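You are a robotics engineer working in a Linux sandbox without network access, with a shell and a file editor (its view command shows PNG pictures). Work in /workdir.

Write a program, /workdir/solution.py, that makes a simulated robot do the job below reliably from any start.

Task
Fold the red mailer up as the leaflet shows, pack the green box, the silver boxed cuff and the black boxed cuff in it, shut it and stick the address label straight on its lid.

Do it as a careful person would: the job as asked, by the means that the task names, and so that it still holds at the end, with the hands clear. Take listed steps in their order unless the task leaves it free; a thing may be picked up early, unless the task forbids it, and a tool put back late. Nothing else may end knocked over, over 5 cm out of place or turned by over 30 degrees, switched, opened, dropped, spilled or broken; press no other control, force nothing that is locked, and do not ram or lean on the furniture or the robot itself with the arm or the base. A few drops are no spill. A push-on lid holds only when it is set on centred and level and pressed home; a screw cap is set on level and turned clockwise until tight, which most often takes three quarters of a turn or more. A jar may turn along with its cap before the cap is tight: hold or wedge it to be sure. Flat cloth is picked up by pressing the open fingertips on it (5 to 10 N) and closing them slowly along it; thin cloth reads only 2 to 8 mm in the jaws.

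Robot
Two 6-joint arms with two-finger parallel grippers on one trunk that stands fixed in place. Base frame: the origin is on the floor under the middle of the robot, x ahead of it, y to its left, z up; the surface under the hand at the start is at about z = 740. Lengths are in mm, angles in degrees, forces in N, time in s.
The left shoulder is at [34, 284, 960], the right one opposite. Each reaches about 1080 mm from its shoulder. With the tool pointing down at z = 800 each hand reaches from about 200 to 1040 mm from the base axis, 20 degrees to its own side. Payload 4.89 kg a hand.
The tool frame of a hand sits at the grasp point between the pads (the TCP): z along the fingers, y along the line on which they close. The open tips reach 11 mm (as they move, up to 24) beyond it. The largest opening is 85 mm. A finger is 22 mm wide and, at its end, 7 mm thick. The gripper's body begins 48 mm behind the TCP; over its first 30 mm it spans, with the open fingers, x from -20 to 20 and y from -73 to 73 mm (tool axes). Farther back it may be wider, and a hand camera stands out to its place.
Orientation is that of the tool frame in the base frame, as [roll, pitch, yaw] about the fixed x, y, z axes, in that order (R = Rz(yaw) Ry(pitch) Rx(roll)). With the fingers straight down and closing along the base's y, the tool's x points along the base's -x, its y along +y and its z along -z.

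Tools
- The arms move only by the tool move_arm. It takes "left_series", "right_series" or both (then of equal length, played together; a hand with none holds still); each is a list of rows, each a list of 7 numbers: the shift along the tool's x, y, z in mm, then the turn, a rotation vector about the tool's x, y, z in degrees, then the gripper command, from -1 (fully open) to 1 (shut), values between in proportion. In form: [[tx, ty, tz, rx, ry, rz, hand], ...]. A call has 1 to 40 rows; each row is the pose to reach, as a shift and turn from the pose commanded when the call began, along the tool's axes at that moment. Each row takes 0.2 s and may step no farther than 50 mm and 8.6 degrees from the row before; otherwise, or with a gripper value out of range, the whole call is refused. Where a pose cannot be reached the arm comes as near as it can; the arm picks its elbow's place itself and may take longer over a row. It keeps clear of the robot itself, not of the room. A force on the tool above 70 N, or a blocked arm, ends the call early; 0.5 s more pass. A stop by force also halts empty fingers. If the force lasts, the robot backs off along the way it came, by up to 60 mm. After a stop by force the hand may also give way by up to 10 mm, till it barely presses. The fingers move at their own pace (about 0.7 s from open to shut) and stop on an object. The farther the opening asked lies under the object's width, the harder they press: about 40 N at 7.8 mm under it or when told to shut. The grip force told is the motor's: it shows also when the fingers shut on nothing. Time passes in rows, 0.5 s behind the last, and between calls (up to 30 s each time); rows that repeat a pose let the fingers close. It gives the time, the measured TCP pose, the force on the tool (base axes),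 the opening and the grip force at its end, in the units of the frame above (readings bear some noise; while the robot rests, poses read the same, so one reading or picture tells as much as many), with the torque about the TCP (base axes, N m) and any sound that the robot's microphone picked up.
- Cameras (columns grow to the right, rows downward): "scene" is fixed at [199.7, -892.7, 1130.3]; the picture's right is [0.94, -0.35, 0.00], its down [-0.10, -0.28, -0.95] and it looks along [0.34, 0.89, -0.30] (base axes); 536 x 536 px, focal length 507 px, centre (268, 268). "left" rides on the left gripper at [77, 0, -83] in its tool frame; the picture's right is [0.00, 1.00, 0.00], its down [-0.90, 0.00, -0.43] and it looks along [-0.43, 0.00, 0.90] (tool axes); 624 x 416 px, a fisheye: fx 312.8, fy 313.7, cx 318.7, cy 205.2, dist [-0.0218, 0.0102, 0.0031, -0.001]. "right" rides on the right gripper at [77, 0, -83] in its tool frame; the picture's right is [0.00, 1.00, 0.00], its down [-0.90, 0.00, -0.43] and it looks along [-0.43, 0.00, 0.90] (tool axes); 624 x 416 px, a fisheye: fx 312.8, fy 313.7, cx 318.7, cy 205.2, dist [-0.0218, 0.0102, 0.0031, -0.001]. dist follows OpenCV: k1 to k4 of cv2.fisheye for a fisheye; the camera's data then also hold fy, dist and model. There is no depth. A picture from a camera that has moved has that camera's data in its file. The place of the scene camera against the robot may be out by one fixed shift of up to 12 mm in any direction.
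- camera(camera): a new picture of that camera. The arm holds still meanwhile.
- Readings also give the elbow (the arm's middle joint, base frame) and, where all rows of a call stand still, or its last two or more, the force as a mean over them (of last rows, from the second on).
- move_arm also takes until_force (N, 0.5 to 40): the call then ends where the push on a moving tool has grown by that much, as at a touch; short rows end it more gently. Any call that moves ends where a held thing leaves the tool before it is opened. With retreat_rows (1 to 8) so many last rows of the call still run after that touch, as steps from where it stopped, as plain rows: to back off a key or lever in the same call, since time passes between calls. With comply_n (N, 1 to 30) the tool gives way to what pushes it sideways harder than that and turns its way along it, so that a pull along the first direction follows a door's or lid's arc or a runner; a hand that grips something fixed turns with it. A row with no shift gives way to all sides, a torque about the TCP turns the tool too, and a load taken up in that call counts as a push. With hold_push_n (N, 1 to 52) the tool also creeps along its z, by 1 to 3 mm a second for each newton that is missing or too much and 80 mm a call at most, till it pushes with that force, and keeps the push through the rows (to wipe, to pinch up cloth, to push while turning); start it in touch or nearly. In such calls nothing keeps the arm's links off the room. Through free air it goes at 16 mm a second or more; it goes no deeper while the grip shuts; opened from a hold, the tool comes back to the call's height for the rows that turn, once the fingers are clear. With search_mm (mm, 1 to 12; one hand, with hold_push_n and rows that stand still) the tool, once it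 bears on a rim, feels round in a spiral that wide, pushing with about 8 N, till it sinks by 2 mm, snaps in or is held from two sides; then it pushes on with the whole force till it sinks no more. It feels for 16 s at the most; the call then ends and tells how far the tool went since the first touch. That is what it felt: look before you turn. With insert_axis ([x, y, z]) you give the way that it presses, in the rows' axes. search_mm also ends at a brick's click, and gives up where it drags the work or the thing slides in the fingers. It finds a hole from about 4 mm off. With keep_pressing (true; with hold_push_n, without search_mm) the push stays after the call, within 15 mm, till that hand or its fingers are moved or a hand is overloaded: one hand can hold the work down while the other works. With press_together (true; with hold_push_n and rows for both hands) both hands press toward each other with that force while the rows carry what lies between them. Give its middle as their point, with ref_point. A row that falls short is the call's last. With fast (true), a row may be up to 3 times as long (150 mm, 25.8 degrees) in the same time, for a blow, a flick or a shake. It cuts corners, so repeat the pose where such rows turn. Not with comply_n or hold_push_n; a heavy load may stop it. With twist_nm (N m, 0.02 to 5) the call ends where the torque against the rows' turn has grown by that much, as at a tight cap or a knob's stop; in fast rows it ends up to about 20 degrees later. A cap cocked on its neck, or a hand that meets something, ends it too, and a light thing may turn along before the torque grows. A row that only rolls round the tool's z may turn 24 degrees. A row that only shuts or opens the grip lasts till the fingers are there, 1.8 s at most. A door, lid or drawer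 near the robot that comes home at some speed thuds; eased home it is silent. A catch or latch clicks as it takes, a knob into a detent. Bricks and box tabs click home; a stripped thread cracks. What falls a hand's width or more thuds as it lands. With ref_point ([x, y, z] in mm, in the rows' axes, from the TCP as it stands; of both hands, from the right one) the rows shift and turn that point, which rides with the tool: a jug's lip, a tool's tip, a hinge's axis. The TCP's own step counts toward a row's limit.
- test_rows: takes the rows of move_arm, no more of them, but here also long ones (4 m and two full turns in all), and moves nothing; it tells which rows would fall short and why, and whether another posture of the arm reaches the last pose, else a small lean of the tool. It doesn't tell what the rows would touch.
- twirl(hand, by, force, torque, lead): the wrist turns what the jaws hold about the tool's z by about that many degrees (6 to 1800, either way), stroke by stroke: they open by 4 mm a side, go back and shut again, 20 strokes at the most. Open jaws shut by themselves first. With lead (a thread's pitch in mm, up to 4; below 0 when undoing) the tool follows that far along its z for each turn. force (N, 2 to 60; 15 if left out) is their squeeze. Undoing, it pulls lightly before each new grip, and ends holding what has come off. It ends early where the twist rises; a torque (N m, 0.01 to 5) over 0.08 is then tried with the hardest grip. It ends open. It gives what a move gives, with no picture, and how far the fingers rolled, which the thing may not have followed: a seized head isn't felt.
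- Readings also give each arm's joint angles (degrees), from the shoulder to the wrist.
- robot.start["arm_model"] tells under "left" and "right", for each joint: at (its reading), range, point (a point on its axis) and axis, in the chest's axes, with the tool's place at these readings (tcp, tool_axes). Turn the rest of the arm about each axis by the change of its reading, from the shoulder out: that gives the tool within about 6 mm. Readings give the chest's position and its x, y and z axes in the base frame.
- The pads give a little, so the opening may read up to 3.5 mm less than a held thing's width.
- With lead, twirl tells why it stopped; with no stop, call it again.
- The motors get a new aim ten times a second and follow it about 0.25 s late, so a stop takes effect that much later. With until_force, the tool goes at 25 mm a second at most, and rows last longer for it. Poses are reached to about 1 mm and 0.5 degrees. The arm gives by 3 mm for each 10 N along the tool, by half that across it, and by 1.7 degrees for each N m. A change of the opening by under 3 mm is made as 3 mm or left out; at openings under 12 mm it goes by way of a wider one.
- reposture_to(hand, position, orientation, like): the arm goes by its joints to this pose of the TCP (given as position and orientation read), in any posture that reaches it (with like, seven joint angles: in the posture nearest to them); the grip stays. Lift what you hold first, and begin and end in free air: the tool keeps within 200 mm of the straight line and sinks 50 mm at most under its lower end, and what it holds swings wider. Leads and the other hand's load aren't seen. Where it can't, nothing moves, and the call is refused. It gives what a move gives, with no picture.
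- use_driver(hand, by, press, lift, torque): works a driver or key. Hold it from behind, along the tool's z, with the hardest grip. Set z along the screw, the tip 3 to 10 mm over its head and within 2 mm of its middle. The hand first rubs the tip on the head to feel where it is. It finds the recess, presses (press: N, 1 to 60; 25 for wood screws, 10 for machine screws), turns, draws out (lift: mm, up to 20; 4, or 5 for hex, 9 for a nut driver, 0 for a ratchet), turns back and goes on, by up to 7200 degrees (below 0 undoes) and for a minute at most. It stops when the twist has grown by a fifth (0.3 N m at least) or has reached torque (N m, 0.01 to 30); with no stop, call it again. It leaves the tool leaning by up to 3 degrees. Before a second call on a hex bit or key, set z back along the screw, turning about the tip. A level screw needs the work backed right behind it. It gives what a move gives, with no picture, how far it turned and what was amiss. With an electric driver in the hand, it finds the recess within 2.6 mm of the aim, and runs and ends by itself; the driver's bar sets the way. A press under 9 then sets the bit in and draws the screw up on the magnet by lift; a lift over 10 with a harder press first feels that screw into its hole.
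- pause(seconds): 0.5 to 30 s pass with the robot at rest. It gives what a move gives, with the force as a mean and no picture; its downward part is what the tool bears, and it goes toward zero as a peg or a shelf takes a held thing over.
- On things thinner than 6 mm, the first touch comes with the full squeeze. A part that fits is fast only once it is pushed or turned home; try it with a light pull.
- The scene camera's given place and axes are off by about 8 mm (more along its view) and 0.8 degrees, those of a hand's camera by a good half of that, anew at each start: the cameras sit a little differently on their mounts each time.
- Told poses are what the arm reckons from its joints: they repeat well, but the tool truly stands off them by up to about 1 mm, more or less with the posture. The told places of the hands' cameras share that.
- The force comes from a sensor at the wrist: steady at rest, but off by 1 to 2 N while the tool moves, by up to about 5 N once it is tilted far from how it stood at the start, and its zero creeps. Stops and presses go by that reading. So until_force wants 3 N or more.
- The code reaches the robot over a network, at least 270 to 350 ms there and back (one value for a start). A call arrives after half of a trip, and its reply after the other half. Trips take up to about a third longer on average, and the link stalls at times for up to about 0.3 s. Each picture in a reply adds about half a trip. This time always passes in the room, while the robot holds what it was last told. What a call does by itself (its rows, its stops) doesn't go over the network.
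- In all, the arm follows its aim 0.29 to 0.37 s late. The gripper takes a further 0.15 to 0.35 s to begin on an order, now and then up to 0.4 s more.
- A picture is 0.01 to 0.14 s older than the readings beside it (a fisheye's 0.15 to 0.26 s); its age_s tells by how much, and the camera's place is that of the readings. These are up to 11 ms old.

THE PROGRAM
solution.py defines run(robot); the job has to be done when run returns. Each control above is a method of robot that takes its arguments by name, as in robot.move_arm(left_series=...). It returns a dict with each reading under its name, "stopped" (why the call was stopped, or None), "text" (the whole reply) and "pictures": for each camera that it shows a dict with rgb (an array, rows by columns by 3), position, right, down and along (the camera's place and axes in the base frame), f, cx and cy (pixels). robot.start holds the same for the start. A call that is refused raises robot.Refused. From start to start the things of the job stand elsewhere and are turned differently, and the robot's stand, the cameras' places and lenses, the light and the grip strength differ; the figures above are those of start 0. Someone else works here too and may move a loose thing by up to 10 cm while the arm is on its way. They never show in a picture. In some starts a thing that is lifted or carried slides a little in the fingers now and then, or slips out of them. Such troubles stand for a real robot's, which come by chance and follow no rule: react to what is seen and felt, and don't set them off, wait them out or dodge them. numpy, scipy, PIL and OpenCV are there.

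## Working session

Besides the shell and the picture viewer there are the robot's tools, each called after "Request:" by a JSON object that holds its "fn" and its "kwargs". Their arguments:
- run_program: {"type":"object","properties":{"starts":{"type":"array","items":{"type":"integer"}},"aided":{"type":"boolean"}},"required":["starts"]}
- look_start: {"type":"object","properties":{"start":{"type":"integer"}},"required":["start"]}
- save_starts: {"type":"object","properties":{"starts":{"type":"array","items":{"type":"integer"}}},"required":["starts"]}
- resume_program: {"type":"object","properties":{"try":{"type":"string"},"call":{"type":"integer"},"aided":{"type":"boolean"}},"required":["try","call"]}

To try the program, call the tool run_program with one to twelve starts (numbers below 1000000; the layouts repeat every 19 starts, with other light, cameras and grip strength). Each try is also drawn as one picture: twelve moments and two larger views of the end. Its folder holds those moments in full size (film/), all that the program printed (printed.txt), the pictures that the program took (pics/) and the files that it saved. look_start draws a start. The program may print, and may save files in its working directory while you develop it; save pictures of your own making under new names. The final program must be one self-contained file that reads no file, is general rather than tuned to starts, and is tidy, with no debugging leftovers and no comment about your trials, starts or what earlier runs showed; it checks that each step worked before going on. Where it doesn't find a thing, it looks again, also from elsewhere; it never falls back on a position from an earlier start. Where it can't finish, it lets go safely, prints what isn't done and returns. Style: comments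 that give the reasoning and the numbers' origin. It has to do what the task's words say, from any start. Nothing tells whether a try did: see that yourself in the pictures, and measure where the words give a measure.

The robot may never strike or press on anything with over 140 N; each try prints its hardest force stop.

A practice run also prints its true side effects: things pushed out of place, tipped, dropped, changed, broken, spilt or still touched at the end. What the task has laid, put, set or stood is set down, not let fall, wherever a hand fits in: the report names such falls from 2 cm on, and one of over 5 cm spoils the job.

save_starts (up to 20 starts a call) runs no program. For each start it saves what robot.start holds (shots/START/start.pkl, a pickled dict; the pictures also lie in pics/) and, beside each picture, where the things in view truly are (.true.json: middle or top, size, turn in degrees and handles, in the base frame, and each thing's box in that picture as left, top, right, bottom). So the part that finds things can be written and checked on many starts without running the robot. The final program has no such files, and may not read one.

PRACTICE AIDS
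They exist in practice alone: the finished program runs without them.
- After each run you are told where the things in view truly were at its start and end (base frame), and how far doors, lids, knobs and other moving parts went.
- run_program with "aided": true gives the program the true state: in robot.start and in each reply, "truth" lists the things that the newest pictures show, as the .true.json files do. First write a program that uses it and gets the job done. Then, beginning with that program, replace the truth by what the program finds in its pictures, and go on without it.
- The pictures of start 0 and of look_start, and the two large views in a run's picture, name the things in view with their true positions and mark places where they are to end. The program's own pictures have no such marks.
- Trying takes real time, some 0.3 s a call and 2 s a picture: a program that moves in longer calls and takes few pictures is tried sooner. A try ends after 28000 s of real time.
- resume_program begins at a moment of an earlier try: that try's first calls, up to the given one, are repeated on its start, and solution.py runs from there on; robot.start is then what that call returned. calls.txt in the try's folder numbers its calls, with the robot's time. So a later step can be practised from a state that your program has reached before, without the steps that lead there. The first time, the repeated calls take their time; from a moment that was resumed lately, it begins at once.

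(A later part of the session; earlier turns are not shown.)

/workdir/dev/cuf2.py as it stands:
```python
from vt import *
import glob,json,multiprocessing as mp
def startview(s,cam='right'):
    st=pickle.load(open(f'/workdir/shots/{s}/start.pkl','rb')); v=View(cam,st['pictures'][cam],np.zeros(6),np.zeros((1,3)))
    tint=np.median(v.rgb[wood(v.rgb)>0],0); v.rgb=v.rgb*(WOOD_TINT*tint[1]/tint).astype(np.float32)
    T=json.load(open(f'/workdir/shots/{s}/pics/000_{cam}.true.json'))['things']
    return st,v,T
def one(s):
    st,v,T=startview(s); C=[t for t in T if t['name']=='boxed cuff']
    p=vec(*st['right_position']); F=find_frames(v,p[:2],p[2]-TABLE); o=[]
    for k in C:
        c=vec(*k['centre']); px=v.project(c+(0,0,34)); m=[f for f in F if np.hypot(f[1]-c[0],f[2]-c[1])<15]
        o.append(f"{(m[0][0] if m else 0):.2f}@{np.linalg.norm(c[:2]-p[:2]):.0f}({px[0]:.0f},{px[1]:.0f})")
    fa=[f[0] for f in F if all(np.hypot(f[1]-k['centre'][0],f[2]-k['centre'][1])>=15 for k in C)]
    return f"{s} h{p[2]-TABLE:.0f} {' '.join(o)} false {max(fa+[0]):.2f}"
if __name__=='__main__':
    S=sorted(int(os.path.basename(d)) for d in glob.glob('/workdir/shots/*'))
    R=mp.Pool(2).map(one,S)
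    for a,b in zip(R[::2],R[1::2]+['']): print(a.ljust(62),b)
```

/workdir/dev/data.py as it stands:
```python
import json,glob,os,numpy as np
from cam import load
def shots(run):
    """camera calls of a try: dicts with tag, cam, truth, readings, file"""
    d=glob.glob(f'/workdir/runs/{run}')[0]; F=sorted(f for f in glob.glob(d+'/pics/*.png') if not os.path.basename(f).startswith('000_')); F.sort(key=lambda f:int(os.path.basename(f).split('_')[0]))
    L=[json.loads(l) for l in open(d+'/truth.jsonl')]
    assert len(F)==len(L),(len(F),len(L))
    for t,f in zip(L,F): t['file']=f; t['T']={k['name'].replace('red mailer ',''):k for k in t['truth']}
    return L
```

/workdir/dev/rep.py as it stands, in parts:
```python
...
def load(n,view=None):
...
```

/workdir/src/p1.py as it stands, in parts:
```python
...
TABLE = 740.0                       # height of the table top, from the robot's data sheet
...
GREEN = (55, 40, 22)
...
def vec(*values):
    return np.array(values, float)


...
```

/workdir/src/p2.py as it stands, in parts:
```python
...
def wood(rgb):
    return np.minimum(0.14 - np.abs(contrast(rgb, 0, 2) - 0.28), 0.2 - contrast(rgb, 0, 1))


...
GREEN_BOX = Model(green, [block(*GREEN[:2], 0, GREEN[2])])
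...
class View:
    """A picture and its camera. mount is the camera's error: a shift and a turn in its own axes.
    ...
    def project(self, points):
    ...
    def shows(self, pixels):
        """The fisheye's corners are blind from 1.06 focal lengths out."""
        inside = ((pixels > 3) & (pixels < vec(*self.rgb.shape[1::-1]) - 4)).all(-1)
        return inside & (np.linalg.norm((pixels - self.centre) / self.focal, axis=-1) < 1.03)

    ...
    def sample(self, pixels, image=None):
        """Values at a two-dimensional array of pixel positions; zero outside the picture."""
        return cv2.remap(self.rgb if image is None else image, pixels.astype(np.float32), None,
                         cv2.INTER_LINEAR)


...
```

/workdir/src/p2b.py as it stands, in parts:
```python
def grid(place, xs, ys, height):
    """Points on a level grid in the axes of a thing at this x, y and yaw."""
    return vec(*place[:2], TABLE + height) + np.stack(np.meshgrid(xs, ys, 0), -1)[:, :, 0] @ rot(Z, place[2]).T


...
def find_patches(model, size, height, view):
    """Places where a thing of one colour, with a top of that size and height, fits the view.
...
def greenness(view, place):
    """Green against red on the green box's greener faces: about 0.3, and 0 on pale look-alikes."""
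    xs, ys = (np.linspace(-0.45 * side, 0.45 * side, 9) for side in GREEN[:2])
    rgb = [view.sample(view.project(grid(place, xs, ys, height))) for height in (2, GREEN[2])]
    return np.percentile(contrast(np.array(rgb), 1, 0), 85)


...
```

Request:
{"fn": "run_program", "kwargs": {"starts": [79,78,75,65,61,60,62,22], "aided": true}}

```text
start 79: the program ran to its end; ended at 57 s after 44 calls; force stops 0; side effects: none; picture: runs/101_start79/film.png
truly, at the start (base frame, mm): red mailer middle [439.0, 45.0, 741.0], turned -102.0 degrees; green box middle [515.0, 413.0, 751.0], turned -2.0 degrees; red mailer inside top [443.0, 45.0, 743.0], turned -102.0 degrees; boxed cuff middle [692.0, -239.0, 774.0], turned -17.0 degrees; boxed cuff middle [536.0, -299.0, 774.0], turned -179.0 degrees; address label middle [727.0, 339.0, 815.0], turned -86.0 degrees; label feeder middle [760.0, 341.0, 777.0], turned -86.0 degrees; red mailer right lid wing middle [618.0, -127.0, 741.0], turned to 0.0 degrees (shut 90.0, open 0.0); red mailer right back ear middle [513.0, -113.0, 741.0], turned to 0.0 degrees (shut 90.0, open 0.0); red mailer lid middle [645.0, 3.0, 741.0], turned to -0.0 degrees (shut 90.0, open 0.0); red mailer back wall middle [543.0, 24.0, 741.0], turned to -0.0 degrees (shut 90.0, open 0.0); red mailer right outer wall middle [408.0, -104.0, 741.0], turned to -0.0 degrees (shut 90.0, open 0.0); red mailer right wall top middle [399.0, -146.0, 741.0], turned to 0.0 degrees (shut 90.0, open 0.0); red mailer left lid wing middle [672.0, 132.0, 741.0], turned to 0.0 degrees (shut 90.0, open 0.0); red mailer right inner wall middle [390.0, -188.0, 741.0], turned to 0.0 degrees (shut 90.0, open 0.0); red mailer tuck flap middle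 [744.0, -18.0, 741.0], turned to -0.0 degrees (shut 90.0, open 0.0)
truly, at the end (base frame, mm): red mailer middle [439.0, 45.0, 741.0], turned -102.0 degrees; green box middle [515.0, 413.0, 751.0], turned -2.0 degrees; red mailer inside top [443.0, 45.0, 743.0], turned -102.0 degrees; boxed cuff middle [692.0, -239.0, 774.0], turned -17.0 degrees; boxed cuff middle [536.0, -299.0, 774.0], turned -179.0 degrees; address label middle [727.0, 339.0, 815.0], turned -86.0 degrees; label feeder middle [760.0, 341.0, 777.0], turned -86.0 degrees; red mailer right inner wall middle [390.0, -188.0, 741.0], turned to 0.0 degrees (shut 90.0, open 0.0); red mailer right back ear middle [513.0, -113.0, 741.0], turned to 0.0 degrees (shut 90.0, open 0.0); red mailer right lid wing middle [618.0, -127.0, 741.0], turned to 0.0 degrees (shut 90.0, open 0.0); red mailer right wall top middle [399.0, -146.0, 741.0], turned to 0.0 degrees (shut 90.0, open 0.0); red mailer left lid wing middle [672.0, 132.0, 741.0], turned to 0.0 degrees (shut 90.0, open 0.0); red mailer right outer wall middle [408.0, -104.0, 741.0], turned to -0.0 degrees (shut 90.0, open 0.0); red mailer left back ear middle [570.0, 161.0, 741.0], turned to 0.0 degrees (shut 90.0, open 0.0); red mailer left inner wall middle [487.0, 279.0, 741.0], turned to 0.0 degrees (shut 90.0, open 0.0); red mailer left wall top middle [479.0, 237.0, 741.0], turned to 0.0 degrees (shut 90.0, open 0.0)
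truly, parts that move: red mailer right lid wing turns from 90 (shut) to 0 (open) degrees: 0 at the start, 0 to 0 on the way, 0 at the end; red mailer right back ear turns from 90 (shut) to 0 (open) degrees: 0 at the start, 0 to 0 on the way, 0 at the end; red mailer lid turns from 90 (shut) to 0 (open) degrees: -0 at the start, -0 to -0 on the way, -0 at the end; red mailer back wall turns from 90 (shut) to 0 (open) degrees: -0 at the start, -0 to -0 on the way, -0 at the end; red mailer right outer wall turns from 90 (shut) to 0 (open) degrees: -0 at the start, -0 to -0 on the way, -0 at the end; red mailer right wall top turns from 90 (shut) to 0 (open) degrees: 0 at the start, 0 to 0 on the way, 0 at the end; red mailer left lid wing turns from 90 (shut) to 0 (open) degrees: 0 at the start, 0 to 0 on the way, 0 at the end; red mailer right inner wall turns from 90 (shut) to 0 (open) degrees: 0 at the start, 0 to 0 on the way, 0 at the end
{'scene': [4.3, -5.7, 0.8, 0.2, 0.2, 0.4], 'left': [3.8, 0.9, -1.2, 0.1, -0.4, 0.5], 'right': [2.6, -0.3, -13.6, -0.2, -0.3, 0.2]}

start 78: the program ran to its end; ended at 56 s after 44 calls; force stops 0; side effects: none; picture: runs/101_start78/film.png
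truly, at the start (base frame, mm): red mailer middle [436.0, -102.0, 741.0], turned -70.0 degrees; green box middle [417.0, 234.0, 751.0], turned 124.0 degrees; red mailer inside top [440.0, -100.0, 743.0], turned -70.0 degrees; boxed cuff middle [640.0, -328.0, 774.0], turned 163.0 degrees; boxed cuff middle [443.0, -433.0, 774.0], turned 160.0 degrees; address label middle [572.0, 269.0, 815.0], turned -91.0 degrees; red mailer left lid wing middle [589.0, 94.0, 741.0], turned to 0.0 degrees (shut 90.0, open 0.0); red mailer left back ear middle [486.0, 66.0, 741.0], turned to 0.0 degrees (shut 90.0, open 0.0); label feeder middle [605.0, 269.0, 777.0], turned -91.0 degrees; red mailer lid middle [634.0, -29.0, 741.0], turned to -0.0 degrees (shut 90.0, open 0.0); red mailer back wall middle [536.0, -65.0, 741.0], turned to -0.0 degrees (shut 90.0, open 0.0); red mailer left outer wall middle [384.0, 42.0, 741.0], turned to -0.0 degrees (shut 90.0, open 0.0); red mailer left wall top middle [369.0, 82.0, 741.0], turned to 0.0 degrees (shut 90.0, open 0.0); red mailer right inner wall middle [518.0, -325.0, 741.0], turned to 0.0 degrees (shut 90.0, open 0.0); red mailer tuck flap middle [728.0, 5.0, 741.0], turned to -0.0 degrees (shut 90.0, open 0.0); red mailer left inner wall middle [354.0, 122.0, 741.0], turned to 0.0 degrees (shut 90.0, open 0.0)
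truly, at the end (base frame, mm): red mailer middle [436.0, -102.0, 741.0], turned -70.0 degrees; green box middle [417.0, 234.0, 751.0], turned 124.0 degrees; red mailer inside top [440.0, -100.0, 743.0], turned -70.0 degrees; boxed cuff middle [640.0, -328.0, 774.0], turned 163.0 degrees; boxed cuff middle [443.0, -433.0, 774.0], turned 160.0 degrees; address label middle [572.0, 269.0, 815.0], turned -91.0 degrees; label feeder middle [605.0, 269.0, 777.0], turned -91.0 degrees; red mailer right inner wall middle [518.0, -325.0, 741.0], turned to 0.0 degrees (shut 90.0, open 0.0); red mailer right wall top middle [504.0, -286.0, 741.0], turned to 0.0 degrees (shut 90.0, open 0.0); red mailer right front ear middle [386.0, -270.0, 741.0], turned to -0.0 degrees (shut 90.0, open 0.0); red mailer right outer wall middle [489.0, -246.0, 741.0], turned to -0.0 degrees (shut 90.0, open 0.0); red mailer left lid wing middle [589.0, 94.0, 741.0], turned to 0.0 degrees (shut 90.0, open 0.0); red mailer left back ear middle [486.0, 66.0, 741.0], turned to 0.0 degrees (shut 90.0, open 0.0); red mailer right back ear middle [583.0, -198.0, 741.0], turned to 0.0 degrees (shut 90.0, open 0.0); red mailer left inner wall middle [354.0, 122.0, 741.0], turned to 0.0 degrees (shut 90.0, open 0.0); red mailer left wall top middle [369.0, 82.0, 741.0], turned to 0.0 degrees (shut 90.0, open 0.0)
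truly, parts that move: red mailer left lid wing turns from 90 (shut) to 0 (open) degrees: 0 at the start, 0 to 0 on the way, 0 at the end; red mailer left back ear turns from 90 (shut) to 0 (open) degrees: 0 at the start, 0 to 0 on the way, 0 at the end; red mailer lid turns from 90 (shut) to 0 (open) degrees: -0 at the start, -0 to -0 on the way, -0 at the end; red mailer back wall turns from 90 (shut) to 0 (open) degrees: -0 at the start, -0 to -0 on the way, -0 at the end; red mailer left outer wall turns from 90 (shut) to 0 (open) degrees: -0 at the start, -0 to -0 on the way, -0 at the end; red mailer left wall top turns from 90 (shut) to 0 (open) degrees: 0 at the start, 0 to 0 on the way, 0 at the end; red mailer right inner wall turns from 90 (shut) to 0 (open) degrees: 0 at the start, 0 to 0 on the way, 0 at the end; red mailer tuck flap turns from 90 (shut) to 0 (open) degrees: -0 at the start, -0 to -0 on the way, -0 at the end
{'scene': [3.7, -9.5, -1.0, -0.0, -0.8, -0.6], 'left': [-1.1, -1.5, 9.3, 0.1, 0.1, 0.2], 'right': [-3.5, -4.8, -8.8, 0.0, -0.2, -0.0]}

start 75: the program ran to its end; ended at 56 s after 44 calls; force stops 0; side effects: none; picture: runs/101_start75/film.png
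truly, at the start (base frame, mm): red mailer middle [345.0, -6.0, 741.0], turned -101.0 degrees; green box middle [335.0, 355.0, 751.0], turned -29.0 degrees; red mailer inside top [349.0, -7.0, 743.0], turned -101.0 degrees; boxed cuff middle [375.0, -322.0, 774.0], turned -151.0 degrees; boxed cuff middle [647.0, -252.0, 774.0], turned -124.0 degrees; address label middle [548.0, 310.0, 815.0], turned -88.0 degrees; label feeder middle [581.0, 312.0, 777.0], turned -88.0 degrees; red mailer right lid wing middle [525.0, -177.0, 741.0], turned to 0.0 degrees (shut 90.0, open 0.0); red mailer left back ear middle [475.0, 111.0, 741.0], turned to 0.0 degrees (shut 90.0, open 0.0); red mailer left inner wall middle [392.0, 227.0, 741.0], turned to 0.0 degrees (shut 90.0, open 0.0); red mailer left wall top middle [384.0, 186.0, 741.0], turned to 0.0 degrees (shut 90.0, open 0.0); red mailer right back ear middle [420.0, -164.0, 741.0], turned to 0.0 degrees (shut 90.0, open 0.0); red mailer lid middle [551.0, -48.0, 741.0], turned to -0.0 degrees (shut 90.0, open 0.0); red mailer left lid wing middle [577.0, 81.0, 741.0], turned to 0.0 degrees (shut 90.0, open 0.0); red mailer left outer wall middle [375.0, 144.0, 741.0], turned to -0.0 degrees (shut 90.0, open 0.0); red mailer tuck flap middle [650.0, -68.0, 741.0], turned to -0.0 degrees (shut 90.0, open 0.0)
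truly, at the end (base frame, mm): red mailer middle [345.0, -6.0, 741.0], turned -101.0 degrees; green box middle [335.0, 355.0, 751.0], turned -29.0 degrees; red mailer inside top [349.0, -7.0, 743.0], turned -101.0 degrees; boxed cuff middle [375.0, -322.0, 774.0], turned -151.0 degrees; boxed cuff middle [647.0, -252.0, 774.0], turned -124.0 degrees; address label middle [548.0, 310.0, 815.0], turned -88.0 degrees; label feeder middle [581.0, 312.0, 777.0], turned -88.0 degrees; red mailer right lid wing middle [525.0, -177.0, 741.0], turned to 0.0 degrees (shut 90.0, open 0.0); red mailer tuck flap middle [650.0, -68.0, 741.0], turned to -0.0 degrees (shut 90.0, open 0.0); red mailer left inner wall middle [392.0, 227.0, 741.0], turned to 0.0 degrees (shut 90.0, open 0.0); red mailer left wall top middle [384.0, 186.0, 741.0], turned to 0.0 degrees (shut 90.0, open 0.0); red mailer lid middle [551.0, -48.0, 741.0], turned to -0.0 degrees (shut 90.0, open 0.0); red mailer left back ear middle [475.0, 111.0, 741.0], turned to 0.0 degrees (shut 90.0, open 0.0); red mailer right back ear middle [420.0, -164.0, 741.0], turned to 0.0 degrees (shut 90.0, open 0.0); red mailer left lid wing middle [577.0, 81.0, 741.0], turned to 0.0 degrees (shut 90.0, open 0.0); red mailer left outer wall middle [375.0, 144.0, 741.0], turned to -0.0 degrees (shut 90.0, open 0.0)
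truly, parts that move: red mailer right lid wing turns from 90 (shut) to 0 (open) degrees: 0 at the start, 0 to 0 on the way, 0 at the end; red mailer left back ear turns from 90 (shut) to 0 (open) degrees: 0 at the start, 0 to 0 on the way, 0 at the end; red mailer left inner wall turns from 90 (shut) to 0 (open) degrees: 0 at the start, 0 to 0 on the way, 0 at the end; red mailer left wall top turns from 90 (shut) to 0 (open) degrees: 0 at the start, 0 to 0 on the way, 0 at the end; red mailer right back ear turns from 90 (shut) to 0 (open) degrees: 0 at the start, 0 to 0 on the way, 0 at the end; red mailer lid turns from 90 (shut) to 0 (open) degrees: -0 at the start, -0 to -0 on the way, -0 at the end; red mailer left lid wing turns from 90 (shut) to 0 (open) degrees: 0 at the start, 0 to 0 on the way, 0 at the end; red mailer left outer wall turns from 90 (shut) to 0 (open) degrees: -0 at the start, -0 to -0 on the way, -0 at the end
{'scene': [-7.0, -8.9, 11.5, -0.2, -1.0, 0.2], 'left': [-0.9, -5.0, 9.7, 0.1, 0.4, -0.1], 'right': [0.7, 0.2, 6.8, -0.3, 0.4, -0.4]}

start 65: the program ran to its end; ended at 57 s after 44 calls; force stops 0; side effects: none; picture: runs/101_start65/film.png
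truly, at the start (base frame, mm): red mailer middle [398.0, 69.0, 741.0], turned -110.0 degrees; green box middle [373.0, 382.0, 751.0], turned 106.0 degrees; red mailer inside top [401.0, 67.0, 743.0], turned -110.0 degrees; boxed cuff middle [654.0, -167.0, 774.0], turned -14.0 degrees; boxed cuff middle [561.0, -337.0, 774.0], turned 150.0 degrees; address label middle [583.0, 359.0, 815.0], turned -103.0 degrees; label feeder middle [616.0, 352.0, 777.0], turned -103.0 degrees; red mailer left inner wall middle [478.0, 293.0, 741.0], turned to 0.0 degrees (shut 90.0, open 0.0); red mailer left wall top middle [464.0, 253.0, 741.0], turned to 0.0 degrees (shut 90.0, open 0.0); red mailer right lid wing middle [551.0, -127.0, 741.0], turned to 0.0 degrees (shut 90.0, open 0.0); red mailer left outer wall middle [449.0, 213.0, 741.0], turned to -0.0 degrees (shut 90.0, open 0.0); red mailer left back ear middle [544.0, 165.0, 741.0], turned to 0.0 degrees (shut 90.0, open 0.0); red mailer tuck flap middle [690.0, -37.0, 741.0], turned to -0.0 degrees (shut 90.0, open 0.0); red mailer left front ear middle [347.0, 236.0, 741.0], turned to -0.0 degrees (shut 90.0, open 0.0); red mailer lid middle [596.0, -3.0, 741.0], turned to -0.0 degrees (shut 90.0, open 0.0); red mailer right back ear middle [448.0, -99.0, 741.0], turned to 0.0 degrees (shut 90.0, open 0.0)
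truly, at the end (base frame, mm): red mailer middle [398.0, 69.0, 741.0], turned -110.0 degrees; green box middle [373.0, 382.0, 751.0], turned 106.0 degrees; red mailer inside top [401.0, 67.0, 743.0], turned -110.0 degrees; boxed cuff middle [654.0, -167.0, 774.0], turned -14.0 degrees; boxed cuff middle [561.0, -337.0, 774.0], turned 150.0 degrees; address label middle [583.0, 359.0, 815.0], turned -103.0 degrees; label feeder middle [616.0, 352.0, 777.0], turned -103.0 degrees; red mailer left inner wall middle [478.0, 293.0, 741.0], turned to 0.0 degrees (shut 90.0, open 0.0); red mailer left wall top middle [464.0, 253.0, 741.0], turned to 0.0 degrees (shut 90.0, open 0.0); red mailer right lid wing middle [551.0, -127.0, 741.0], turned to 0.0 degrees (shut 90.0, open 0.0); red mailer left back ear middle [544.0, 165.0, 741.0], turned to 0.0 degrees (shut 90.0, open 0.0); red mailer left outer wall middle [449.0, 213.0, 741.0], turned to -0.0 degrees (shut 90.0, open 0.0); red mailer left lid wing middle [640.0, 121.0, 741.0], turned to 0.0 degrees (shut 90.0, open 0.0); red mailer right back ear middle [448.0, -99.0, 741.0], turned to 0.0 degrees (shut 90.0, open 0.0); red mailer left front ear middle [347.0, 236.0, 741.0], turned to -0.0 degrees (shut 90.0, open 0.0); red mailer right inner wall middle [317.0, -155.0, 741.0], turned to 0.0 degrees (shut 90.0, open 0.0)
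truly, parts that move: red mailer left inner wall turns from 90 (shut) to 0 (open) degrees: 0 at the start, 0 to 0 on the way, 0 at the end; red mailer left wall top turns from 90 (shut) to 0 (open) degrees: 0 at the start, 0 to 0 on the way, 0 at the end; red mailer right lid wing turns from 90 (shut) to 0 (open) degrees: 0 at the start, 0 to 0 on the way, 0 at the end; red mailer left outer wall turns from 90 (shut) to 0 (open) degrees: -0 at the start, -0 to -0 on the way, -0 at the end; red mailer left back ear turns from 90 (shut) to 0 (open) degrees: 0 at the start, 0 to 0 on the way, 0 at the end; red mailer tuck flap turns from 90 (shut) to 0 (open) degrees: -0 at the start, -0 to -0 on the way, -0 at the end; red mailer left front ear turns from 90 (shut) to 0 (open) degrees: -0 at the start, -0 to -0 on the way, -0 at the end; red mailer lid turns from 90 (shut) to 0 (open) degrees: -0 at the start, -0 to -0 on the way, -0 at the end
{'scene': [10.6, -8.9, 21.8, -0.8, 0.4, 0.0], 'left': [1.0, 2.1, 8.9, -0.0, -0.3, -0.1], 'right': [-0.8, -1.4, 6.8, 0.3, 0.3, 0.1]}

start 61: the program ran to its end; ended at 56 s after 44 calls; force stops 0; side effects: none; picture: runs/101_start61/film.png
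truly, at the start (base frame, mm): red mailer middle [432.0, 5.0, 741.0], turned -76.0 degrees; green box middle [434.0, 392.0, 751.0], turned -104.0 degrees; red mailer inside top [436.0, 6.0, 743.0], turned -76.0 degrees; boxed cuff middle [599.0, -200.0, 774.0], turned -14.0 degrees; boxed cuff middle [664.0, -333.0, 774.0], turned -27.0 degrees; address label middle [649.0, 400.0, 815.0], turned -108.0 degrees; label feeder middle [680.0, 390.0, 777.0], turned -108.0 degrees; red mailer right back ear middle [567.0, -106.0, 741.0], turned to 0.0 degrees (shut 90.0, open 0.0); red mailer right outer wall middle [469.0, -143.0, 741.0], turned to -0.0 degrees (shut 90.0, open 0.0); red mailer right wall top middle [479.0, -185.0, 741.0], turned to 0.0 degrees (shut 90.0, open 0.0); red mailer right inner wall middle [489.0, -226.0, 741.0], turned to 0.0 degrees (shut 90.0, open 0.0); red mailer right lid wing middle [668.0, -72.0, 742.0], turned to 0.0 degrees (shut 90.0, open 0.0); red mailer left lid wing middle [605.0, 184.0, 742.0], turned to 0.0 degrees (shut 90.0, open 0.0); red mailer back wall middle [535.0, 31.0, 741.0], turned to 0.0 degrees (shut 90.0, open 0.0); red mailer right front ear middle [364.0, -156.0, 742.0], turned to 0.0 degrees (shut 90.0, open 0.0); red mailer left back ear middle [500.0, 167.0, 741.0], turned to 0.0 degrees (shut 90.0, open 0.0)
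truly, at the end (base frame, mm): red mailer middle [432.0, 5.0, 741.0], turned -76.0 degrees; green box middle [434.0, 392.0, 751.0], turned -104.0 degrees; red mailer inside top [436.0, 6.0, 743.0], turned -76.0 degrees; boxed cuff middle [599.0, -200.0, 774.0], turned -14.0 degrees; boxed cuff middle [664.0, -333.0, 774.0], turned -27.0 degrees; address label middle [649.0, 400.0, 815.0], turned -108.0 degrees; label feeder middle [680.0, 390.0, 777.0], turned -108.0 degrees; red mailer right inner wall middle [489.0, -226.0, 741.0], turned to 0.0 degrees (shut 90.0, open 0.0); red mailer right wall top middle [479.0, -185.0, 741.0], turned to 0.0 degrees (shut 90.0, open 0.0); red mailer left lid wing middle [605.0, 184.0, 742.0], turned to 0.0 degrees (shut 90.0, open 0.0); red mailer right back ear middle [567.0, -106.0, 741.0], turned to 0.0 degrees (shut 90.0, open 0.0); red mailer right lid wing middle [668.0, -72.0, 742.0], turned to 0.0 degrees (shut 90.0, open 0.0); red mailer right outer wall middle [469.0, -143.0, 741.0], turned to -0.0 degrees (shut 90.0, open 0.0); red mailer left back ear middle [500.0, 167.0, 741.0], turned to 0.0 degrees (shut 90.0, open 0.0); red mailer left inner wall middle [375.0, 237.0, 741.0], turned to 0.0 degrees (shut 90.0, open 0.0); red mailer tuck flap middle [734.0, 80.0, 742.0], turned to 0.0 degrees (shut 90.0, open 0.0)
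truly, parts that move: red mailer right back ear turns from 90 (shut) to 0 (open) degrees: 0 at the start, 0 to 0 on the way, 0 at the end; red mailer right outer wall turns from 90 (shut) to 0 (open) degrees: -0 at the start, -0 to -0 on the way, -0 at the end; red mailer right wall top turns from 90 (shut) to 0 (open) degrees: 0 at the start, 0 to 0 on the way, 0 at the end; red mailer right inner wall turns from 90 (shut) to 0 (open) degrees: 0 at the start, 0 to 0 on the way, 0 at the end; red mailer right lid wing turns from 90 (shut) to 0 (open) degrees: 0 at the start, 0 to 0 on the way, 0 at the end; red mailer left lid wing turns from 90 (shut) to 0 (open) degrees: 0 at the start, 0 to 0 on the way, 0 at the end; red mailer back wall turns from 90 (shut) to 0 (open) degrees: 0 at the start, 0 to 0 on the way, 0 at the end; red mailer right front ear turns from 90 (shut) to 0 (open) degrees: 0 at the start, 0 to 0 on the way, 0 at the end
{'scene': [0.3, -5.4, -3.0, -0.6, 0.6, -0.0], 'left': [0.3, -2.0, -3.7, -0.1, -0.3, -0.1], 'right': [1.0, 1.4, 11.9, 0.3, 0.4, -0.2]}

start 60: the program ran to its end; ended at 55 s after 44 calls; force stops 0; side effects: none; picture: runs/101_start60/film.png
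truly, at the start (base frame, mm): red mailer middle [439.0, 45.0, 741.0], turned -102.0 degrees; green box middle [515.0, 413.0, 751.0], turned -2.0 degrees; red mailer inside top [443.0, 44.0, 743.0], turned -102.0 degrees; boxed cuff middle [692.0, -239.0, 774.0], turned -17.0 degrees; boxed cuff middle [536.0, -299.0, 774.0], turned -179.0 degrees; address label middle [728.0, 339.0, 815.0], turned -86.0 degrees; label feeder middle [761.0, 341.0, 777.0], turned -86.0 degrees; red mailer left inner wall middle [487.0, 278.0, 741.0], turned to 0.0 degrees (shut 90.0, open 0.0); red mailer left wall top middle [479.0, 237.0, 741.0], turned to 0.0 degrees (shut 90.0, open 0.0); red mailer right back ear middle [513.0, -113.0, 741.0], turned to 0.0 degrees (shut 90.0, open 0.0); red mailer right lid wing middle [618.0, -127.0, 741.0], turned to 0.0 degrees (shut 90.0, open 0.0); red mailer left back ear middle [570.0, 161.0, 741.0], turned to 0.0 degrees (shut 90.0, open 0.0); red mailer left outer wall middle [470.0, 195.0, 741.0], turned to -0.0 degrees (shut 90.0, open 0.0); red mailer right outer wall middle [408.0, -105.0, 741.0], turned to -0.0 degrees (shut 90.0, open 0.0); red mailer right wall top middle [399.0, -147.0, 741.0], turned to 0.0 degrees (shut 90.0, open 0.0); red mailer left lid wing middle [672.0, 132.0, 741.0], turned to 0.0 degrees (shut 90.0, open 0.0)
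truly, at the end (base frame, mm): red mailer middle [439.0, 45.0, 741.0], turned -102.0 degrees; green box middle [515.0, 413.0, 751.0], turned -2.0 degrees; red mailer inside top [443.0, 44.0, 743.0], turned -102.0 degrees; boxed cuff middle [692.0, -239.0, 774.0], turned -17.0 degrees; boxed cuff middle [536.0, -299.0, 774.0], turned -179.0 degrees; address label middle [728.0, 339.0, 815.0], turned -86.0 degrees; label feeder middle [761.0, 341.0, 777.0], turned -86.0 degrees; red mailer right inner wall middle [390.0, -188.0, 741.0], turned to 0.0 degrees (shut 90.0, open 0.0); red mailer right back ear middle [513.0, -113.0, 741.0], turned to 0.0 degrees (shut 90.0, open 0.0); red mailer right lid wing middle [618.0, -127.0, 741.0], turned to 0.0 degrees (shut 90.0, open 0.0); red mailer right wall top middle [399.0, -147.0, 741.0], turned to 0.0 degrees (shut 90.0, open 0.0); red mailer right outer wall middle [408.0, -105.0, 741.0], turned to -0.0 degrees (shut 90.0, open 0.0); red mailer left lid wing middle [672.0, 132.0, 741.0], turned to 0.0 degrees (shut 90.0, open 0.0); red mailer left back ear middle [570.0, 161.0, 741.0], turned to 0.0 degrees (shut 90.0, open 0.0); red mailer left inner wall middle [487.0, 278.0, 741.0], turned to 0.0 degrees (shut 90.0, open 0.0); red mailer left wall top middle [479.0, 237.0, 741.0], turned to 0.0 degrees (shut 90.0, open 0.0)
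truly, parts that move: red mailer left inner wall turns from 90 (shut) to 0 (open) degrees: 0 at the start, 0 to 0 on the way, 0 at the end; red mailer left wall top turns from 90 (shut) to 0 (open) degrees: 0 at the start, 0 to 0 on the way, 0 at the end; red mailer right back ear turns from 90 (shut) to 0 (open) degrees: 0 at the start, 0 to 0 on the way, 0 at the end; red mailer right lid wing turns from 90 (shut) to 0 (open) degrees: 0 at the start, 0 to 0 on the way, 0 at the end; red mailer left back ear turns from 90 (shut) to 0 (open) degrees: 0 at the start, 0 to 0 on the way, 0 at the end; red mailer left outer wall turns from 90 (shut) to 0 (open) degrees: -0 at the start, -0 to -0 on the way, -0 at the end; red mailer right outer wall turns from 90 (shut) to 0 (open) degrees: -0 at the start, -0 to -0 on the way, -0 at the end; red mailer right wall top turns from 90 (shut) to 0 (open) degrees: 0 at the start, 0 to 0 on the way, 0 at the end
{'scene': [5.1, -0.3, 2.2, 0.1, 0.1, 0.4], 'left': [-3.8, -0.3, 3.4, -0.5, 0.6, 0.2], 'right': [2.0, -4.9, 2.9, 0.3, 0.0, -0.1]}

start 62: the program ran to its end; ended at 56 s after 44 calls; force stops 0; side effects: none; picture: runs/101_start62/film.png
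truly, at the start (base frame, mm): red mailer middle [513.0, 19.0, 741.0], turned -84.0 degrees; green box middle [587.0, 360.0, 751.0], turned -177.0 degrees; red mailer inside top [517.0, 20.0, 743.0], turned -84.0 degrees; boxed cuff middle [721.0, -211.0, 774.0], turned 14.0 degrees; boxed cuff middle [587.0, -350.0, 774.0], turned 19.0 degrees; address label middle [763.0, 298.0, 815.0], turned -88.0 degrees; label feeder middle [796.0, 299.0, 777.0], turned -88.0 degrees; red mailer left lid wing middle [709.0, 173.0, 741.0], turned to 0.0 degrees (shut 90.0, open 0.0); red mailer left back ear middle [603.0, 170.0, 741.0], turned to 0.0 degrees (shut 90.0, open 0.0); red mailer left inner wall middle [488.0, 256.0, 741.0], turned to 0.0 degrees (shut 90.0, open 0.0); red mailer right wall top middle [534.0, -175.0, 741.0], turned to 0.0 degrees (shut 90.0, open 0.0); red mailer right outer wall middle [530.0, -133.0, 741.0], turned to -0.0 degrees (shut 90.0, open 0.0); red mailer right inner wall middle [539.0, -217.0, 741.0], turned to 0.0 degrees (shut 90.0, open 0.0); red mailer left wall top middle [493.0, 214.0, 741.0], turned to 0.0 degrees (shut 90.0, open 0.0); red mailer right back ear middle [632.0, -109.0, 741.0], turned to 0.0 degrees (shut 90.0, open 0.0); red mailer right front ear middle [424.0, -131.0, 741.0], turned to -0.0 degrees (shut 90.0, open 0.0)
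truly, at the end (base frame, mm): red mailer middle [513.0, 19.0, 741.0], turned -84.0 degrees; green box middle [587.0, 360.0, 751.0], turned -177.0 degrees; red mailer inside top [517.0, 20.0, 743.0], turned -84.0 degrees; boxed cuff middle [758.0, -266.0, 774.0], turned 14.0 degrees; boxed cuff middle [587.0, -350.0, 774.0], turned 19.0 degrees; address label middle [763.0, 298.0, 815.0], turned -88.0 degrees; label feeder middle [796.0, 299.0, 777.0], turned -88.0 degrees; red mailer right inner wall middle [539.0, -217.0, 741.0], turned to 0.0 degrees (shut 90.0, open 0.0); red mailer left lid wing middle [709.0, 173.0, 741.0], turned to 0.0 degrees (shut 90.0, open 0.0); red mailer right wall top middle [534.0, -175.0, 741.0], turned to 0.0 degrees (shut 90.0, open 0.0); red mailer left back ear middle [603.0, 170.0, 741.0], turned to 0.0 degrees (shut 90.0, open 0.0); red mailer right outer wall middle [530.0, -133.0, 741.0], turned to -0.0 degrees (shut 90.0, open 0.0); red mailer right back ear middle [632.0, -109.0, 741.0], turned to 0.0 degrees (shut 90.0, open 0.0); red mailer tuck flap middle [823.0, 52.0, 741.0], turned to -0.0 degrees (shut 90.0, open 0.0); red mailer right front ear middle [424.0, -131.0, 741.0], turned to -0.0 degrees (shut 90.0, open 0.0); red mailer lid middle [723.0, 42.0, 741.0], turned to -0.0 degrees (shut 90.0, open 0.0)
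truly, parts that move: red mailer left lid wing turns from 90 (shut) to 0 (open) degrees: 0 at the start, 0 to 0 on the way, 0 at the end; red mailer left back ear turns from 90 (shut) to 0 (open) degrees: 0 at the start, 0 to 0 on the way, 0 at the end; red mailer left inner wall turns from 90 (shut) to 0 (open) degrees: 0 at the start, 0 to 0 on the way, 0 at the end; red mailer right wall top turns from 90 (shut) to 0 (open) degrees: 0 at the start, 0 to 0 on the way, 0 at the end; red mailer right outer wall turns from 90 (shut) to 0 (open) degrees: -0 at the start, -0 to -0 on the way, -0 at the end; red mailer right inner wall turns from 90 (shut) to 0 (open) degrees: 0 at the start, 0 to 0 on the way, 0 at the end; red mailer left wall top turns from 90 (shut) to 0 (open) degrees: 0 at the start, 0 to 0 on the way, 0 at the end; red mailer right back ear turns from 90 (shut) to 0 (open) degrees: 0 at the start, 0 to 0 on the way, 0 at the end
{'scene': [-2.2, -9.2, 6.2, -0.4, -0.5, -0.3], 'left': [-3.2, -3.2, 3.4, -0.2, 0.0, -0.1], 'right': [1.1, -0.5, 6.2, 0.4, 0.3, 0.2]}

start 22: the program ran to its end; ended at 53 s after 44 calls; force stops 0; side effects: none; picture: runs/101_start22/film.png
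truly, at the start (base frame, mm): red mailer middle [439.0, 45.0, 741.0], turned -102.0 degrees; green box middle [515.0, 413.0, 751.0], turned -2.0 degrees; red mailer inside top [443.0, 44.0, 743.0], turned -102.0 degrees; boxed cuff middle [692.0, -239.0, 774.0], turned -17.0 degrees; boxed cuff middle [536.0, -299.0, 774.0], turned -179.0 degrees; address label middle [728.0, 339.0, 815.0], turned -86.0 degrees; red mailer left inner wall middle [487.0, 278.0, 741.0], turned to 0.0 degrees (shut 90.0, open 0.0); red mailer left wall top middle [479.0, 237.0, 741.0], turned to 0.0 degrees (shut 90.0, open 0.0); red mailer right back ear middle [513.0, -113.0, 741.0], turned to 0.0 degrees (shut 90.0, open 0.0); red mailer left outer wall middle [470.0, 195.0, 741.0], turned to -0.0 degrees (shut 90.0, open 0.0); red mailer left back ear middle [570.0, 161.0, 741.0], turned to 0.0 degrees (shut 90.0, open 0.0); red mailer right lid wing middle [618.0, -127.0, 741.0], turned to 0.0 degrees (shut 90.0, open 0.0); red mailer right outer wall middle [408.0, -105.0, 741.0], turned to -0.0 degrees (shut 90.0, open 0.0); label feeder middle [761.0, 341.0, 777.0], turned -86.0 degrees; red mailer right wall top middle [399.0, -147.0, 741.0], turned to 0.0 degrees (shut 90.0, open 0.0); red mailer back wall middle [543.0, 24.0, 741.0], turned to -0.0 degrees (shut 90.0, open 0.0)
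truly, at the end (base frame, mm): red mailer middle [439.0, 45.0, 741.0], turned -102.0 degrees; green box middle [515.0, 413.0, 751.0], turned -2.0 degrees; red mailer inside top [443.0, 44.0, 743.0], turned -102.0 degrees; boxed cuff middle [692.0, -239.0, 774.0], turned -17.0 degrees; boxed cuff middle [536.0, -299.0, 774.0], turned -179.0 degrees; address label middle [728.0, 339.0, 815.0], turned -86.0 degrees; label feeder middle [761.0, 341.0, 777.0], turned -86.0 degrees; red mailer right inner wall middle [390.0, -188.0, 741.0], turned to 0.0 degrees (shut 90.0, open 0.0); red mailer right back ear middle [513.0, -113.0, 741.0], turned to 0.0 degrees (shut 90.0, open 0.0); red mailer right lid wing middle [618.0, -127.0, 741.0], turned to 0.0 degrees (shut 90.0, open 0.0); red mailer right wall top middle [399.0, -147.0, 741.0], turned to 0.0 degrees (shut 90.0, open 0.0); red mailer left lid wing middle [672.0, 132.0, 741.0], turned to 0.0 degrees (shut 90.0, open 0.0); red mailer right outer wall middle [408.0, -105.0, 741.0], turned to -0.0 degrees (shut 90.0, open 0.0); red mailer left back ear middle [570.0, 161.0, 741.0], turned to 0.0 degrees (shut 90.0, open 0.0); red mailer left inner wall middle [487.0, 278.0, 741.0], turned to 0.0 degrees (shut 90.0, open 0.0); red mailer left wall top middle [479.0, 237.0, 741.0], turned to 0.0 degrees (shut 90.0, open 0.0)
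truly, parts that move: red mailer left inner wall turns from 90 (shut) to 0 (open) degrees: 0 at the start, 0 to 0 on the way, 0 at the end; red mailer left wall top turns from 90 (shut) to 0 (open) degrees: 0 at the start, 0 to 0 on the way, 0 at the end; red mailer right back ear turns from 90 (shut) to 0 (open) degrees: 0 at the start, 0 to 0 on the way, 0 at the end; red mailer left outer wall turns from 90 (shut) to 0 (open) degrees: -0 at the start, -0 to -0 on the way, -0 at the end; red mailer left back ear turns from 90 (shut) to 0 (open) degrees: 0 at the start, 0 to 0 on the way, 0 at the end; red mailer right lid wing turns from 90 (shut) to 0 (open) degrees: 0 at the start, 0 to 0 on the way, 0 at the end; red mailer right outer wall turns from 90 (shut) to 0 (open) degrees: -0 at the start, -0 to -0 on the way, -0 at the end; red mailer right wall top turns from 90 (shut) to 0 (open) degrees: 0 at the start, 0 to 0 on the way, 0 at the end
{'scene': [9.2, -6.0, 10.4, -0.5, 1.1, 0.4], 'left': [3.5, 2.3, -8.6, -0.3, 0.1, -0.2], 'right': [-1.1, 2.1, -9.0, -0.6, 0.3, 0.2]}
```

```bash
cd /workdir/dev && cat > cufset.py <<'E'
from vt import *
import glob,json
def dataset(runs,cam='right',name='boxed cuff',tags=('find','far','mid','near')):
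    D=[]
    for d in sorted(sum([glob.glob('/workdir/runs/'+r) for r in runs],[])):
        run=os.path.basename(d)
        try: L=shots(run)
        except Exception as e: print(run,e); continue
        S=[json.loads(l) for l in open(d+'/state.jsonl')]; S=[s for s in S if s['place']][0]; M={k:np.array(v) for k,v in S['mounts'].items()}
        for t in L:
            if t['cam']==cam and any(k in t['tag'] for k in tags) and 'label' not in t['tag']:
                D.append(dict(run=run,t=t,M=M,gain=np.array(S['gains'].get(cam,1),np.float32),C=[k for k in t['truth'] if k['name']==name]))
    return D
def viewof(e):
    v=View(e['t']['cam'],load(e['t']['file']),e['M'][e['t']['cam']],np.zeros((1,3))); v.rgb=v.rgb*e['gain']; return v
def ev(a):
    e,ff=a; v=viewof(e); p=vec(*e['t']['right_position']); F=ff(v,p[:2],max(120,p[2]-TABLE)); o=[]
    for k in e['C']:
        c=vec(*k['centre']); px=v.project(c+(0,0,34)); m=[f for f in F if np.hypot(f[1]-c[0],f[2]-c[1])<10]
        if v.shows(px) and np.abs(c[:2]-p[:2]).max()<max(120,p[2]-TABLE)-15:
            o.append((m[0][0] if m else 0,np.linalg.norm(c[:2]-p[:2]),np.hypot(m[0][1]-c[0],m[0][2]-c[1]) if m else np.nan,(m[0][3]-k['yaw']+90)%180-90 if m else np.nan))
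    fa=[f[0] for f in F if all(np.hypot(f[1]-k['centre'][0],f[2]-k['centre'][1])>=10 for k in e['C'])]
    return dict(run=e['run'],file=os.path.basename(e['t']['file']),h=p[2]-TABLE,true=o,false=max(fa+[0]))
if __name__=='__main__':
    import multiprocessing as mp
    D=dataset(['101*']); R=mp.Pool(2).map(ev,[(e,find_frames) for e in D])
    last=None
    for r in R:
        if r['run']!=last: print('\n'+r['run'][4:],end=' ')
        last=r['run']; print(f"|h{r['h']:.0f}",' '.join(f"{s:.2f}@{d:.0f}/{e:.1f}" for s,d,e,a in r['true']),f"F{r['false']:.2f}"*bool(r['false']),end='')
E
python cufset.py
```

```text
start22 |h281 0.27@183/1.7 0.67@16/0.7 |h193 0.75@0/1.1 |h103 0.77@0/1.6 |h193 0.42@167/0.8 0.72@0/0.7 |h103 0.67@0/0.6 
start60 |h280 0.00@183/nan 0.57@16/1.2 |h193 0.74@0/1.9 |h103 0.76@0/1.3 |h193 0.33@167/0.6 0.65@0/0.7 |h104 0.68@1/1.2 F0.17
start61 |h280 0.39@127/0.7 0.51@147/0.6 |h193 0.75@0/1.0 0.54@148/1.5 |h103 0.58@0/0.7 |h193 0.67@148/0.5 0.77@0/1.1 |h103 0.77@0/1.4 
start62 |h280 0.43@220/0.4 0.58@84/0.8 |h193 0.72@0/0.9 0.38@193/1.8 |h103 0.38@66/0.7 |h193 0.37@191/0.2 0.74@0/0.2 F0.13|h103 0.55@0/0.7 
start65 |h280 0.26@189/0.7 0.62@55/1.2 |h192 0.76@1/1.4 0.43@194/1.3 |h103 0.77@1/0.5 |h193 0.24@194/0.2 0.75@1/1.0 |h103 0.76@1/1.2 
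start75 |h280 0.34@136/2.2 |h193 0.75@0/2.0 |h103 0.66@1/2.4 |h193 0.73@0/1.8 |h103 0.73@0/2.0 
start78 |h280 0.18@123/2.2 0.00@154/nan |h193 0.75@0/0.3 |h103 0.64@0/0.7 |h192 0.70@1/1.3 |h103 0.60@0/1.2 
start79 |h280 0.00@183/nan 0.65@17/0.7 |h193 0.73@0/1.6 |h103 0.77@0/1.3 |h193 0.34@167/1.0 0.67@0/0.5 |h103 0.71@0/1.2 
```

```bash
cd /workdir/dev && cat > shine.py <<'E'
from cufset import *
from cuf2 import startview
def feats(v,place,h=68):
    m=np.linspace(-14,14,15); rgb=v.sample(v.project(grid(place,m,m,h-12))); W=v.rgb[wood(v.rgb)>0].mean(); g=rgb.mean(-1)/W
    return g.mean(),g.std(),np.percentile(g,85)
P=[]
for d in glob.glob('/workdir/shots/*'):
    s=int(os.path.basename(d)); st,v,T=startview(s); C=[t for t in T if t['name']=='boxed cuff']; f=[]
    for k in C:
        px=v.project(vec(*k['centre'])+(0,0,22))
        if v.shows(px) and 30<px[1]<250: f.append(feats(v,(*k['centre'][:2],k['yaw'])))
    if len(f)==2: P.append((s,*sorted(f)))
import collections
G=collections.defaultdict(list)
for e in dataset(['101*','097*','089*']):
    p=vec(*e['t']['right_position'])
    for k in e['C']:
        if np.linalg.norm(p[:2]-k['centre'][:2])<30 and 150<p[2]-TABLE<215 and (e['run'][:3]=='101' or 'clear_table/find' in e['t']['tag']): G[e['run']].append(feats(viewof(e),(*k['centre'][:2],k['yaw'])))
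for r,f in G.items():
    if len(f)==2: P.append((r[:3]+r[9:],*sorted(f)))
P.sort(key=lambda p:p[2][0]/p[1][0])
print(len(P))
for s,a,b in P[:14]: print(s,np.round(a,2).tolist(),np.round(b,2).tolist())
for i in range(3): print(i,'min ratio',min(b[i]/a[i] for s,a,b in P))
E
python shine.py; cat > grn2.py <<'E'
from cufset import *
from cuf2 import startview
def g(v):
    return [(f[0],*f[1:],greenness(v,f[1:])) for f in find_patches(GREEN_BOX,GREEN,GREEN[2],v)]
def rep(F,k):
    m=[f for f in F if np.hypot(f[1]-k['centre'][0],f[2]-k['centre'][1])<15]; fa=[f for f in F if np.hypot(f[1]-k['centre'][0],f[2]-k['centre'][1])>=15 and f[0]>.6 and f[4]>.04]
    return (f"{m[0][0]:.2f}/{m[0][4]:.2f}/{np.hypot(m[0][1]-k['centre'][0],m[0][2]-k['centre'][1]):.0f}/{(m[0][3]-k['yaw']+90)%180-90:.0f}" if m else 'none')+' FALSE'*bool(fa)
o=[]
for s in sorted(int(os.path.basename(d)) for d in glob.glob('/workdir/shots/*')):
    st,v,T=startview(s,'left'); C=[t for t in T if t['name']=='green box']
    if C:
        px=v.project(vec(*C[0]['centre']))
        if 25<px[1]<240 and 60<px[0]<570: o.append(f"{s}:{rep(g(v),C[0])}")
print(' '.join(o))
last=None
for e in dataset(['101*'],'left','green box'):
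    if e['C']:
        if e['run']!=last: print('\n'+e['run'],end=' ')
        last=e['run']; print(rep(g(viewof(e)),e['C'][0]),end=' ')
E
python grn2.py; grep -h LABEL /workdir/runs/101*/log.txt | cut -c1-120
```

```text
55
15 [0.7400000095367432, 0.11999999731779099, 0.8399999737739563] [0.8299999833106995, 0.17000000178813934, 1.0]
49 [0.7900000214576721, 0.10000000149011612, 0.8999999761581421] [0.9599999785423279, 0.17000000178813934, 1.1799999475479126]
77 [0.6600000262260437, 0.09000000357627869, 0.75] [0.8500000238418579, 0.1899999976158142, 1.0499999523162842]
10175 [0.6499999761581421, 0.12999999523162842, 0.7599999904632568] [0.8799999952316284, 0.2199999988079071, 1.1100000143051147]
09720 [0.6200000047683716, 0.12999999523162842, 0.75] [0.8600000143051147, 0.23000000417232513, 1.059999942779541]
09734 [0.5799999833106995, 0.11999999731779099, 0.7099999785423279] [0.8199999928474426, 0.1899999976158142, 1.0099999904632568]
64 [0.6299999952316284, 0.07999999821186066, 0.7200000286102295] [0.8899999856948853, 0.2199999988079071, 1.1100000143051147]
53 [0.6200000047683716, 0.09000000357627869, 0.6899999976158142] [0.8799999952316284, 0.15000000596046448, 1.0499999523162842]
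08915 [0.5899999737739563, 0.12999999523162842, 0.7200000286102295] [0.8399999737739563, 0.23999999463558197, 1.0199999809265137]
09726 [0.6000000238418579, 0.14000000059604645, 0.6800000071525574] [0.8600000143051147, 0.23000000417232513, 1.100000023841858]
08918 [0.6100000143051147, 0.14000000059604645, 0.75] [0.8899999856948853, 0.17000000178813934, 1.0499999523162842]
74 [0.6000000238418579, 0.07999999821186066, 0.6899999976158142] [0.8899999856948853, 0.20999999344348907, 1.1100000143051147]
42 [0.6499999761581421, 0.12999999523162842, 0.7699999809265137] [0.9700000286102295, 0.18000000715255737, 1.1699999570846558]
08916 [0.550000011920929, 0.10999999940395355, 0.6399999856948853] [0.8199999928474426, 0.1899999976158142, 1.0099999904632568]
0 min ratio 1.1201427
1 min ratio 1.1989954
2 min ratio 1.1906408
2:0.85/0.16/2/0 7:0.79/0.27/8/-1 22:0.79/0.13/6/-2 40:0.86/0.28/10/0 41:0.86/0.12/4/-0 42:0.84/0.27/9/0 43:0.86/0.25/7/-1 54:0.88/0.29/4/0 55:0.88/0.29/2/0 60:0.87/0.25/5/0 61:0.58/0.16/4/-2 62:0.89/0.27/2/-2 64:0.84/0.28/10/2 69:0.83/0.26/3/1 73:0.86/0.13/2/0 78:0.83/0.30/5/0

101_start22 0.87/0.12/2/0 0.85/0.16/2/-0 0.85/0.15/2/0 
101_start60 0.86/0.12/2/1 0.85/0.15/2/0 0.85/0.14/2/0 
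101_start61 0.85/0.26/1/0 0.84/0.14/1/-1 0.81/0.18/2/0 
101_start62 0.88/0.12/1/-1 0.85/0.16/1/-0 0.87/0.13/1/-1 
101_start65 0.78/0.23/1/0 0.86/0.18/1/1 0.83/0.31/2/0 
101_start75 none 0.85/0.16/2/-0 0.87/0.20/1/-0 
101_start78 0.86/0.11/2/2 0.86/0.23/1/0 0.71/0.36/0/-0 
101_start79 0.84/0.12/1/0 0.86/0.16/2/0 0.85/0.16/2/0 LABEL t=49.3 find_label [728.1 337.6   3.7] true [('address label', [728.0, 339.0, 815.0], -86.0)]
LABEL t=52.0 find_label [729.2 338.2   3.8] true [('address label', [728.0, 339.0, 815.0], -86.0)]
LABEL t=51.8 find_label [726.1 340.2   4.1] true [('address label', [728.0, 339.0, 815.0], -86.0)]
LABEL t=54.4 find_label [726.8 340.    3.8] true [('address label', [728.0, 339.0, 815.0], -86.0)]
LABEL t=52.7 find_label [648.5 399.8 -17.9] true [('address label', [649.0, 400.0, 815.0], -108.0)]
LABEL t=55.0 find_label [649.1 400.2 -18. ] true [('address label', [649.0, 400.0, 815.0], -108.0)]
LABEL t=52.8 find_label [762.8 296.6   1.8] true [('address label', [763.0, 298.0, 815.0], -88.0)]
LABEL t=55.6 find_label [763.7 296.9   1.9] true [('address label', [763.0, 298.0, 815.0], -88.0)]
LABEL t=54.3 find_label [583.  358.5 -13. ] true [('address label', [583.0, 359.0, 815.0], -103.0)]
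LABEL t=56.5 find_label [583.2 358.4 -13. ] true [('address label', [583.0, 359.0, 815.0], -103.0)]
LABEL t=53.0 find_label [545.7 310.2   2.5] true [('address label', [548.0, 310.0, 815.0], -88.0)]
LABEL t=55.0 find_label [545.9 310.5   2.5] true [('address label', [548.0, 310.0, 815.0], -88.0)]
LABEL t=53.1 find_label [572.  269.2  -0.8] true [('address label', [572.0, 269.0, 815.0], -91.0)]
LABEL t=55.1 find_label [572.6 269.2  -0.8] true [('address label', [572.0, 269.0, 815.0], -91.0)]
LABEL t=53.5 find_label [727.9 338.9   3.7] true [('address label', [727.0, 339.0, 815.0], -86.0)]
LABEL t=56.3 find_label [728.  339.7   3.7] true [('address label', [727.0, 339.0, 815.0], -86.0)]
```

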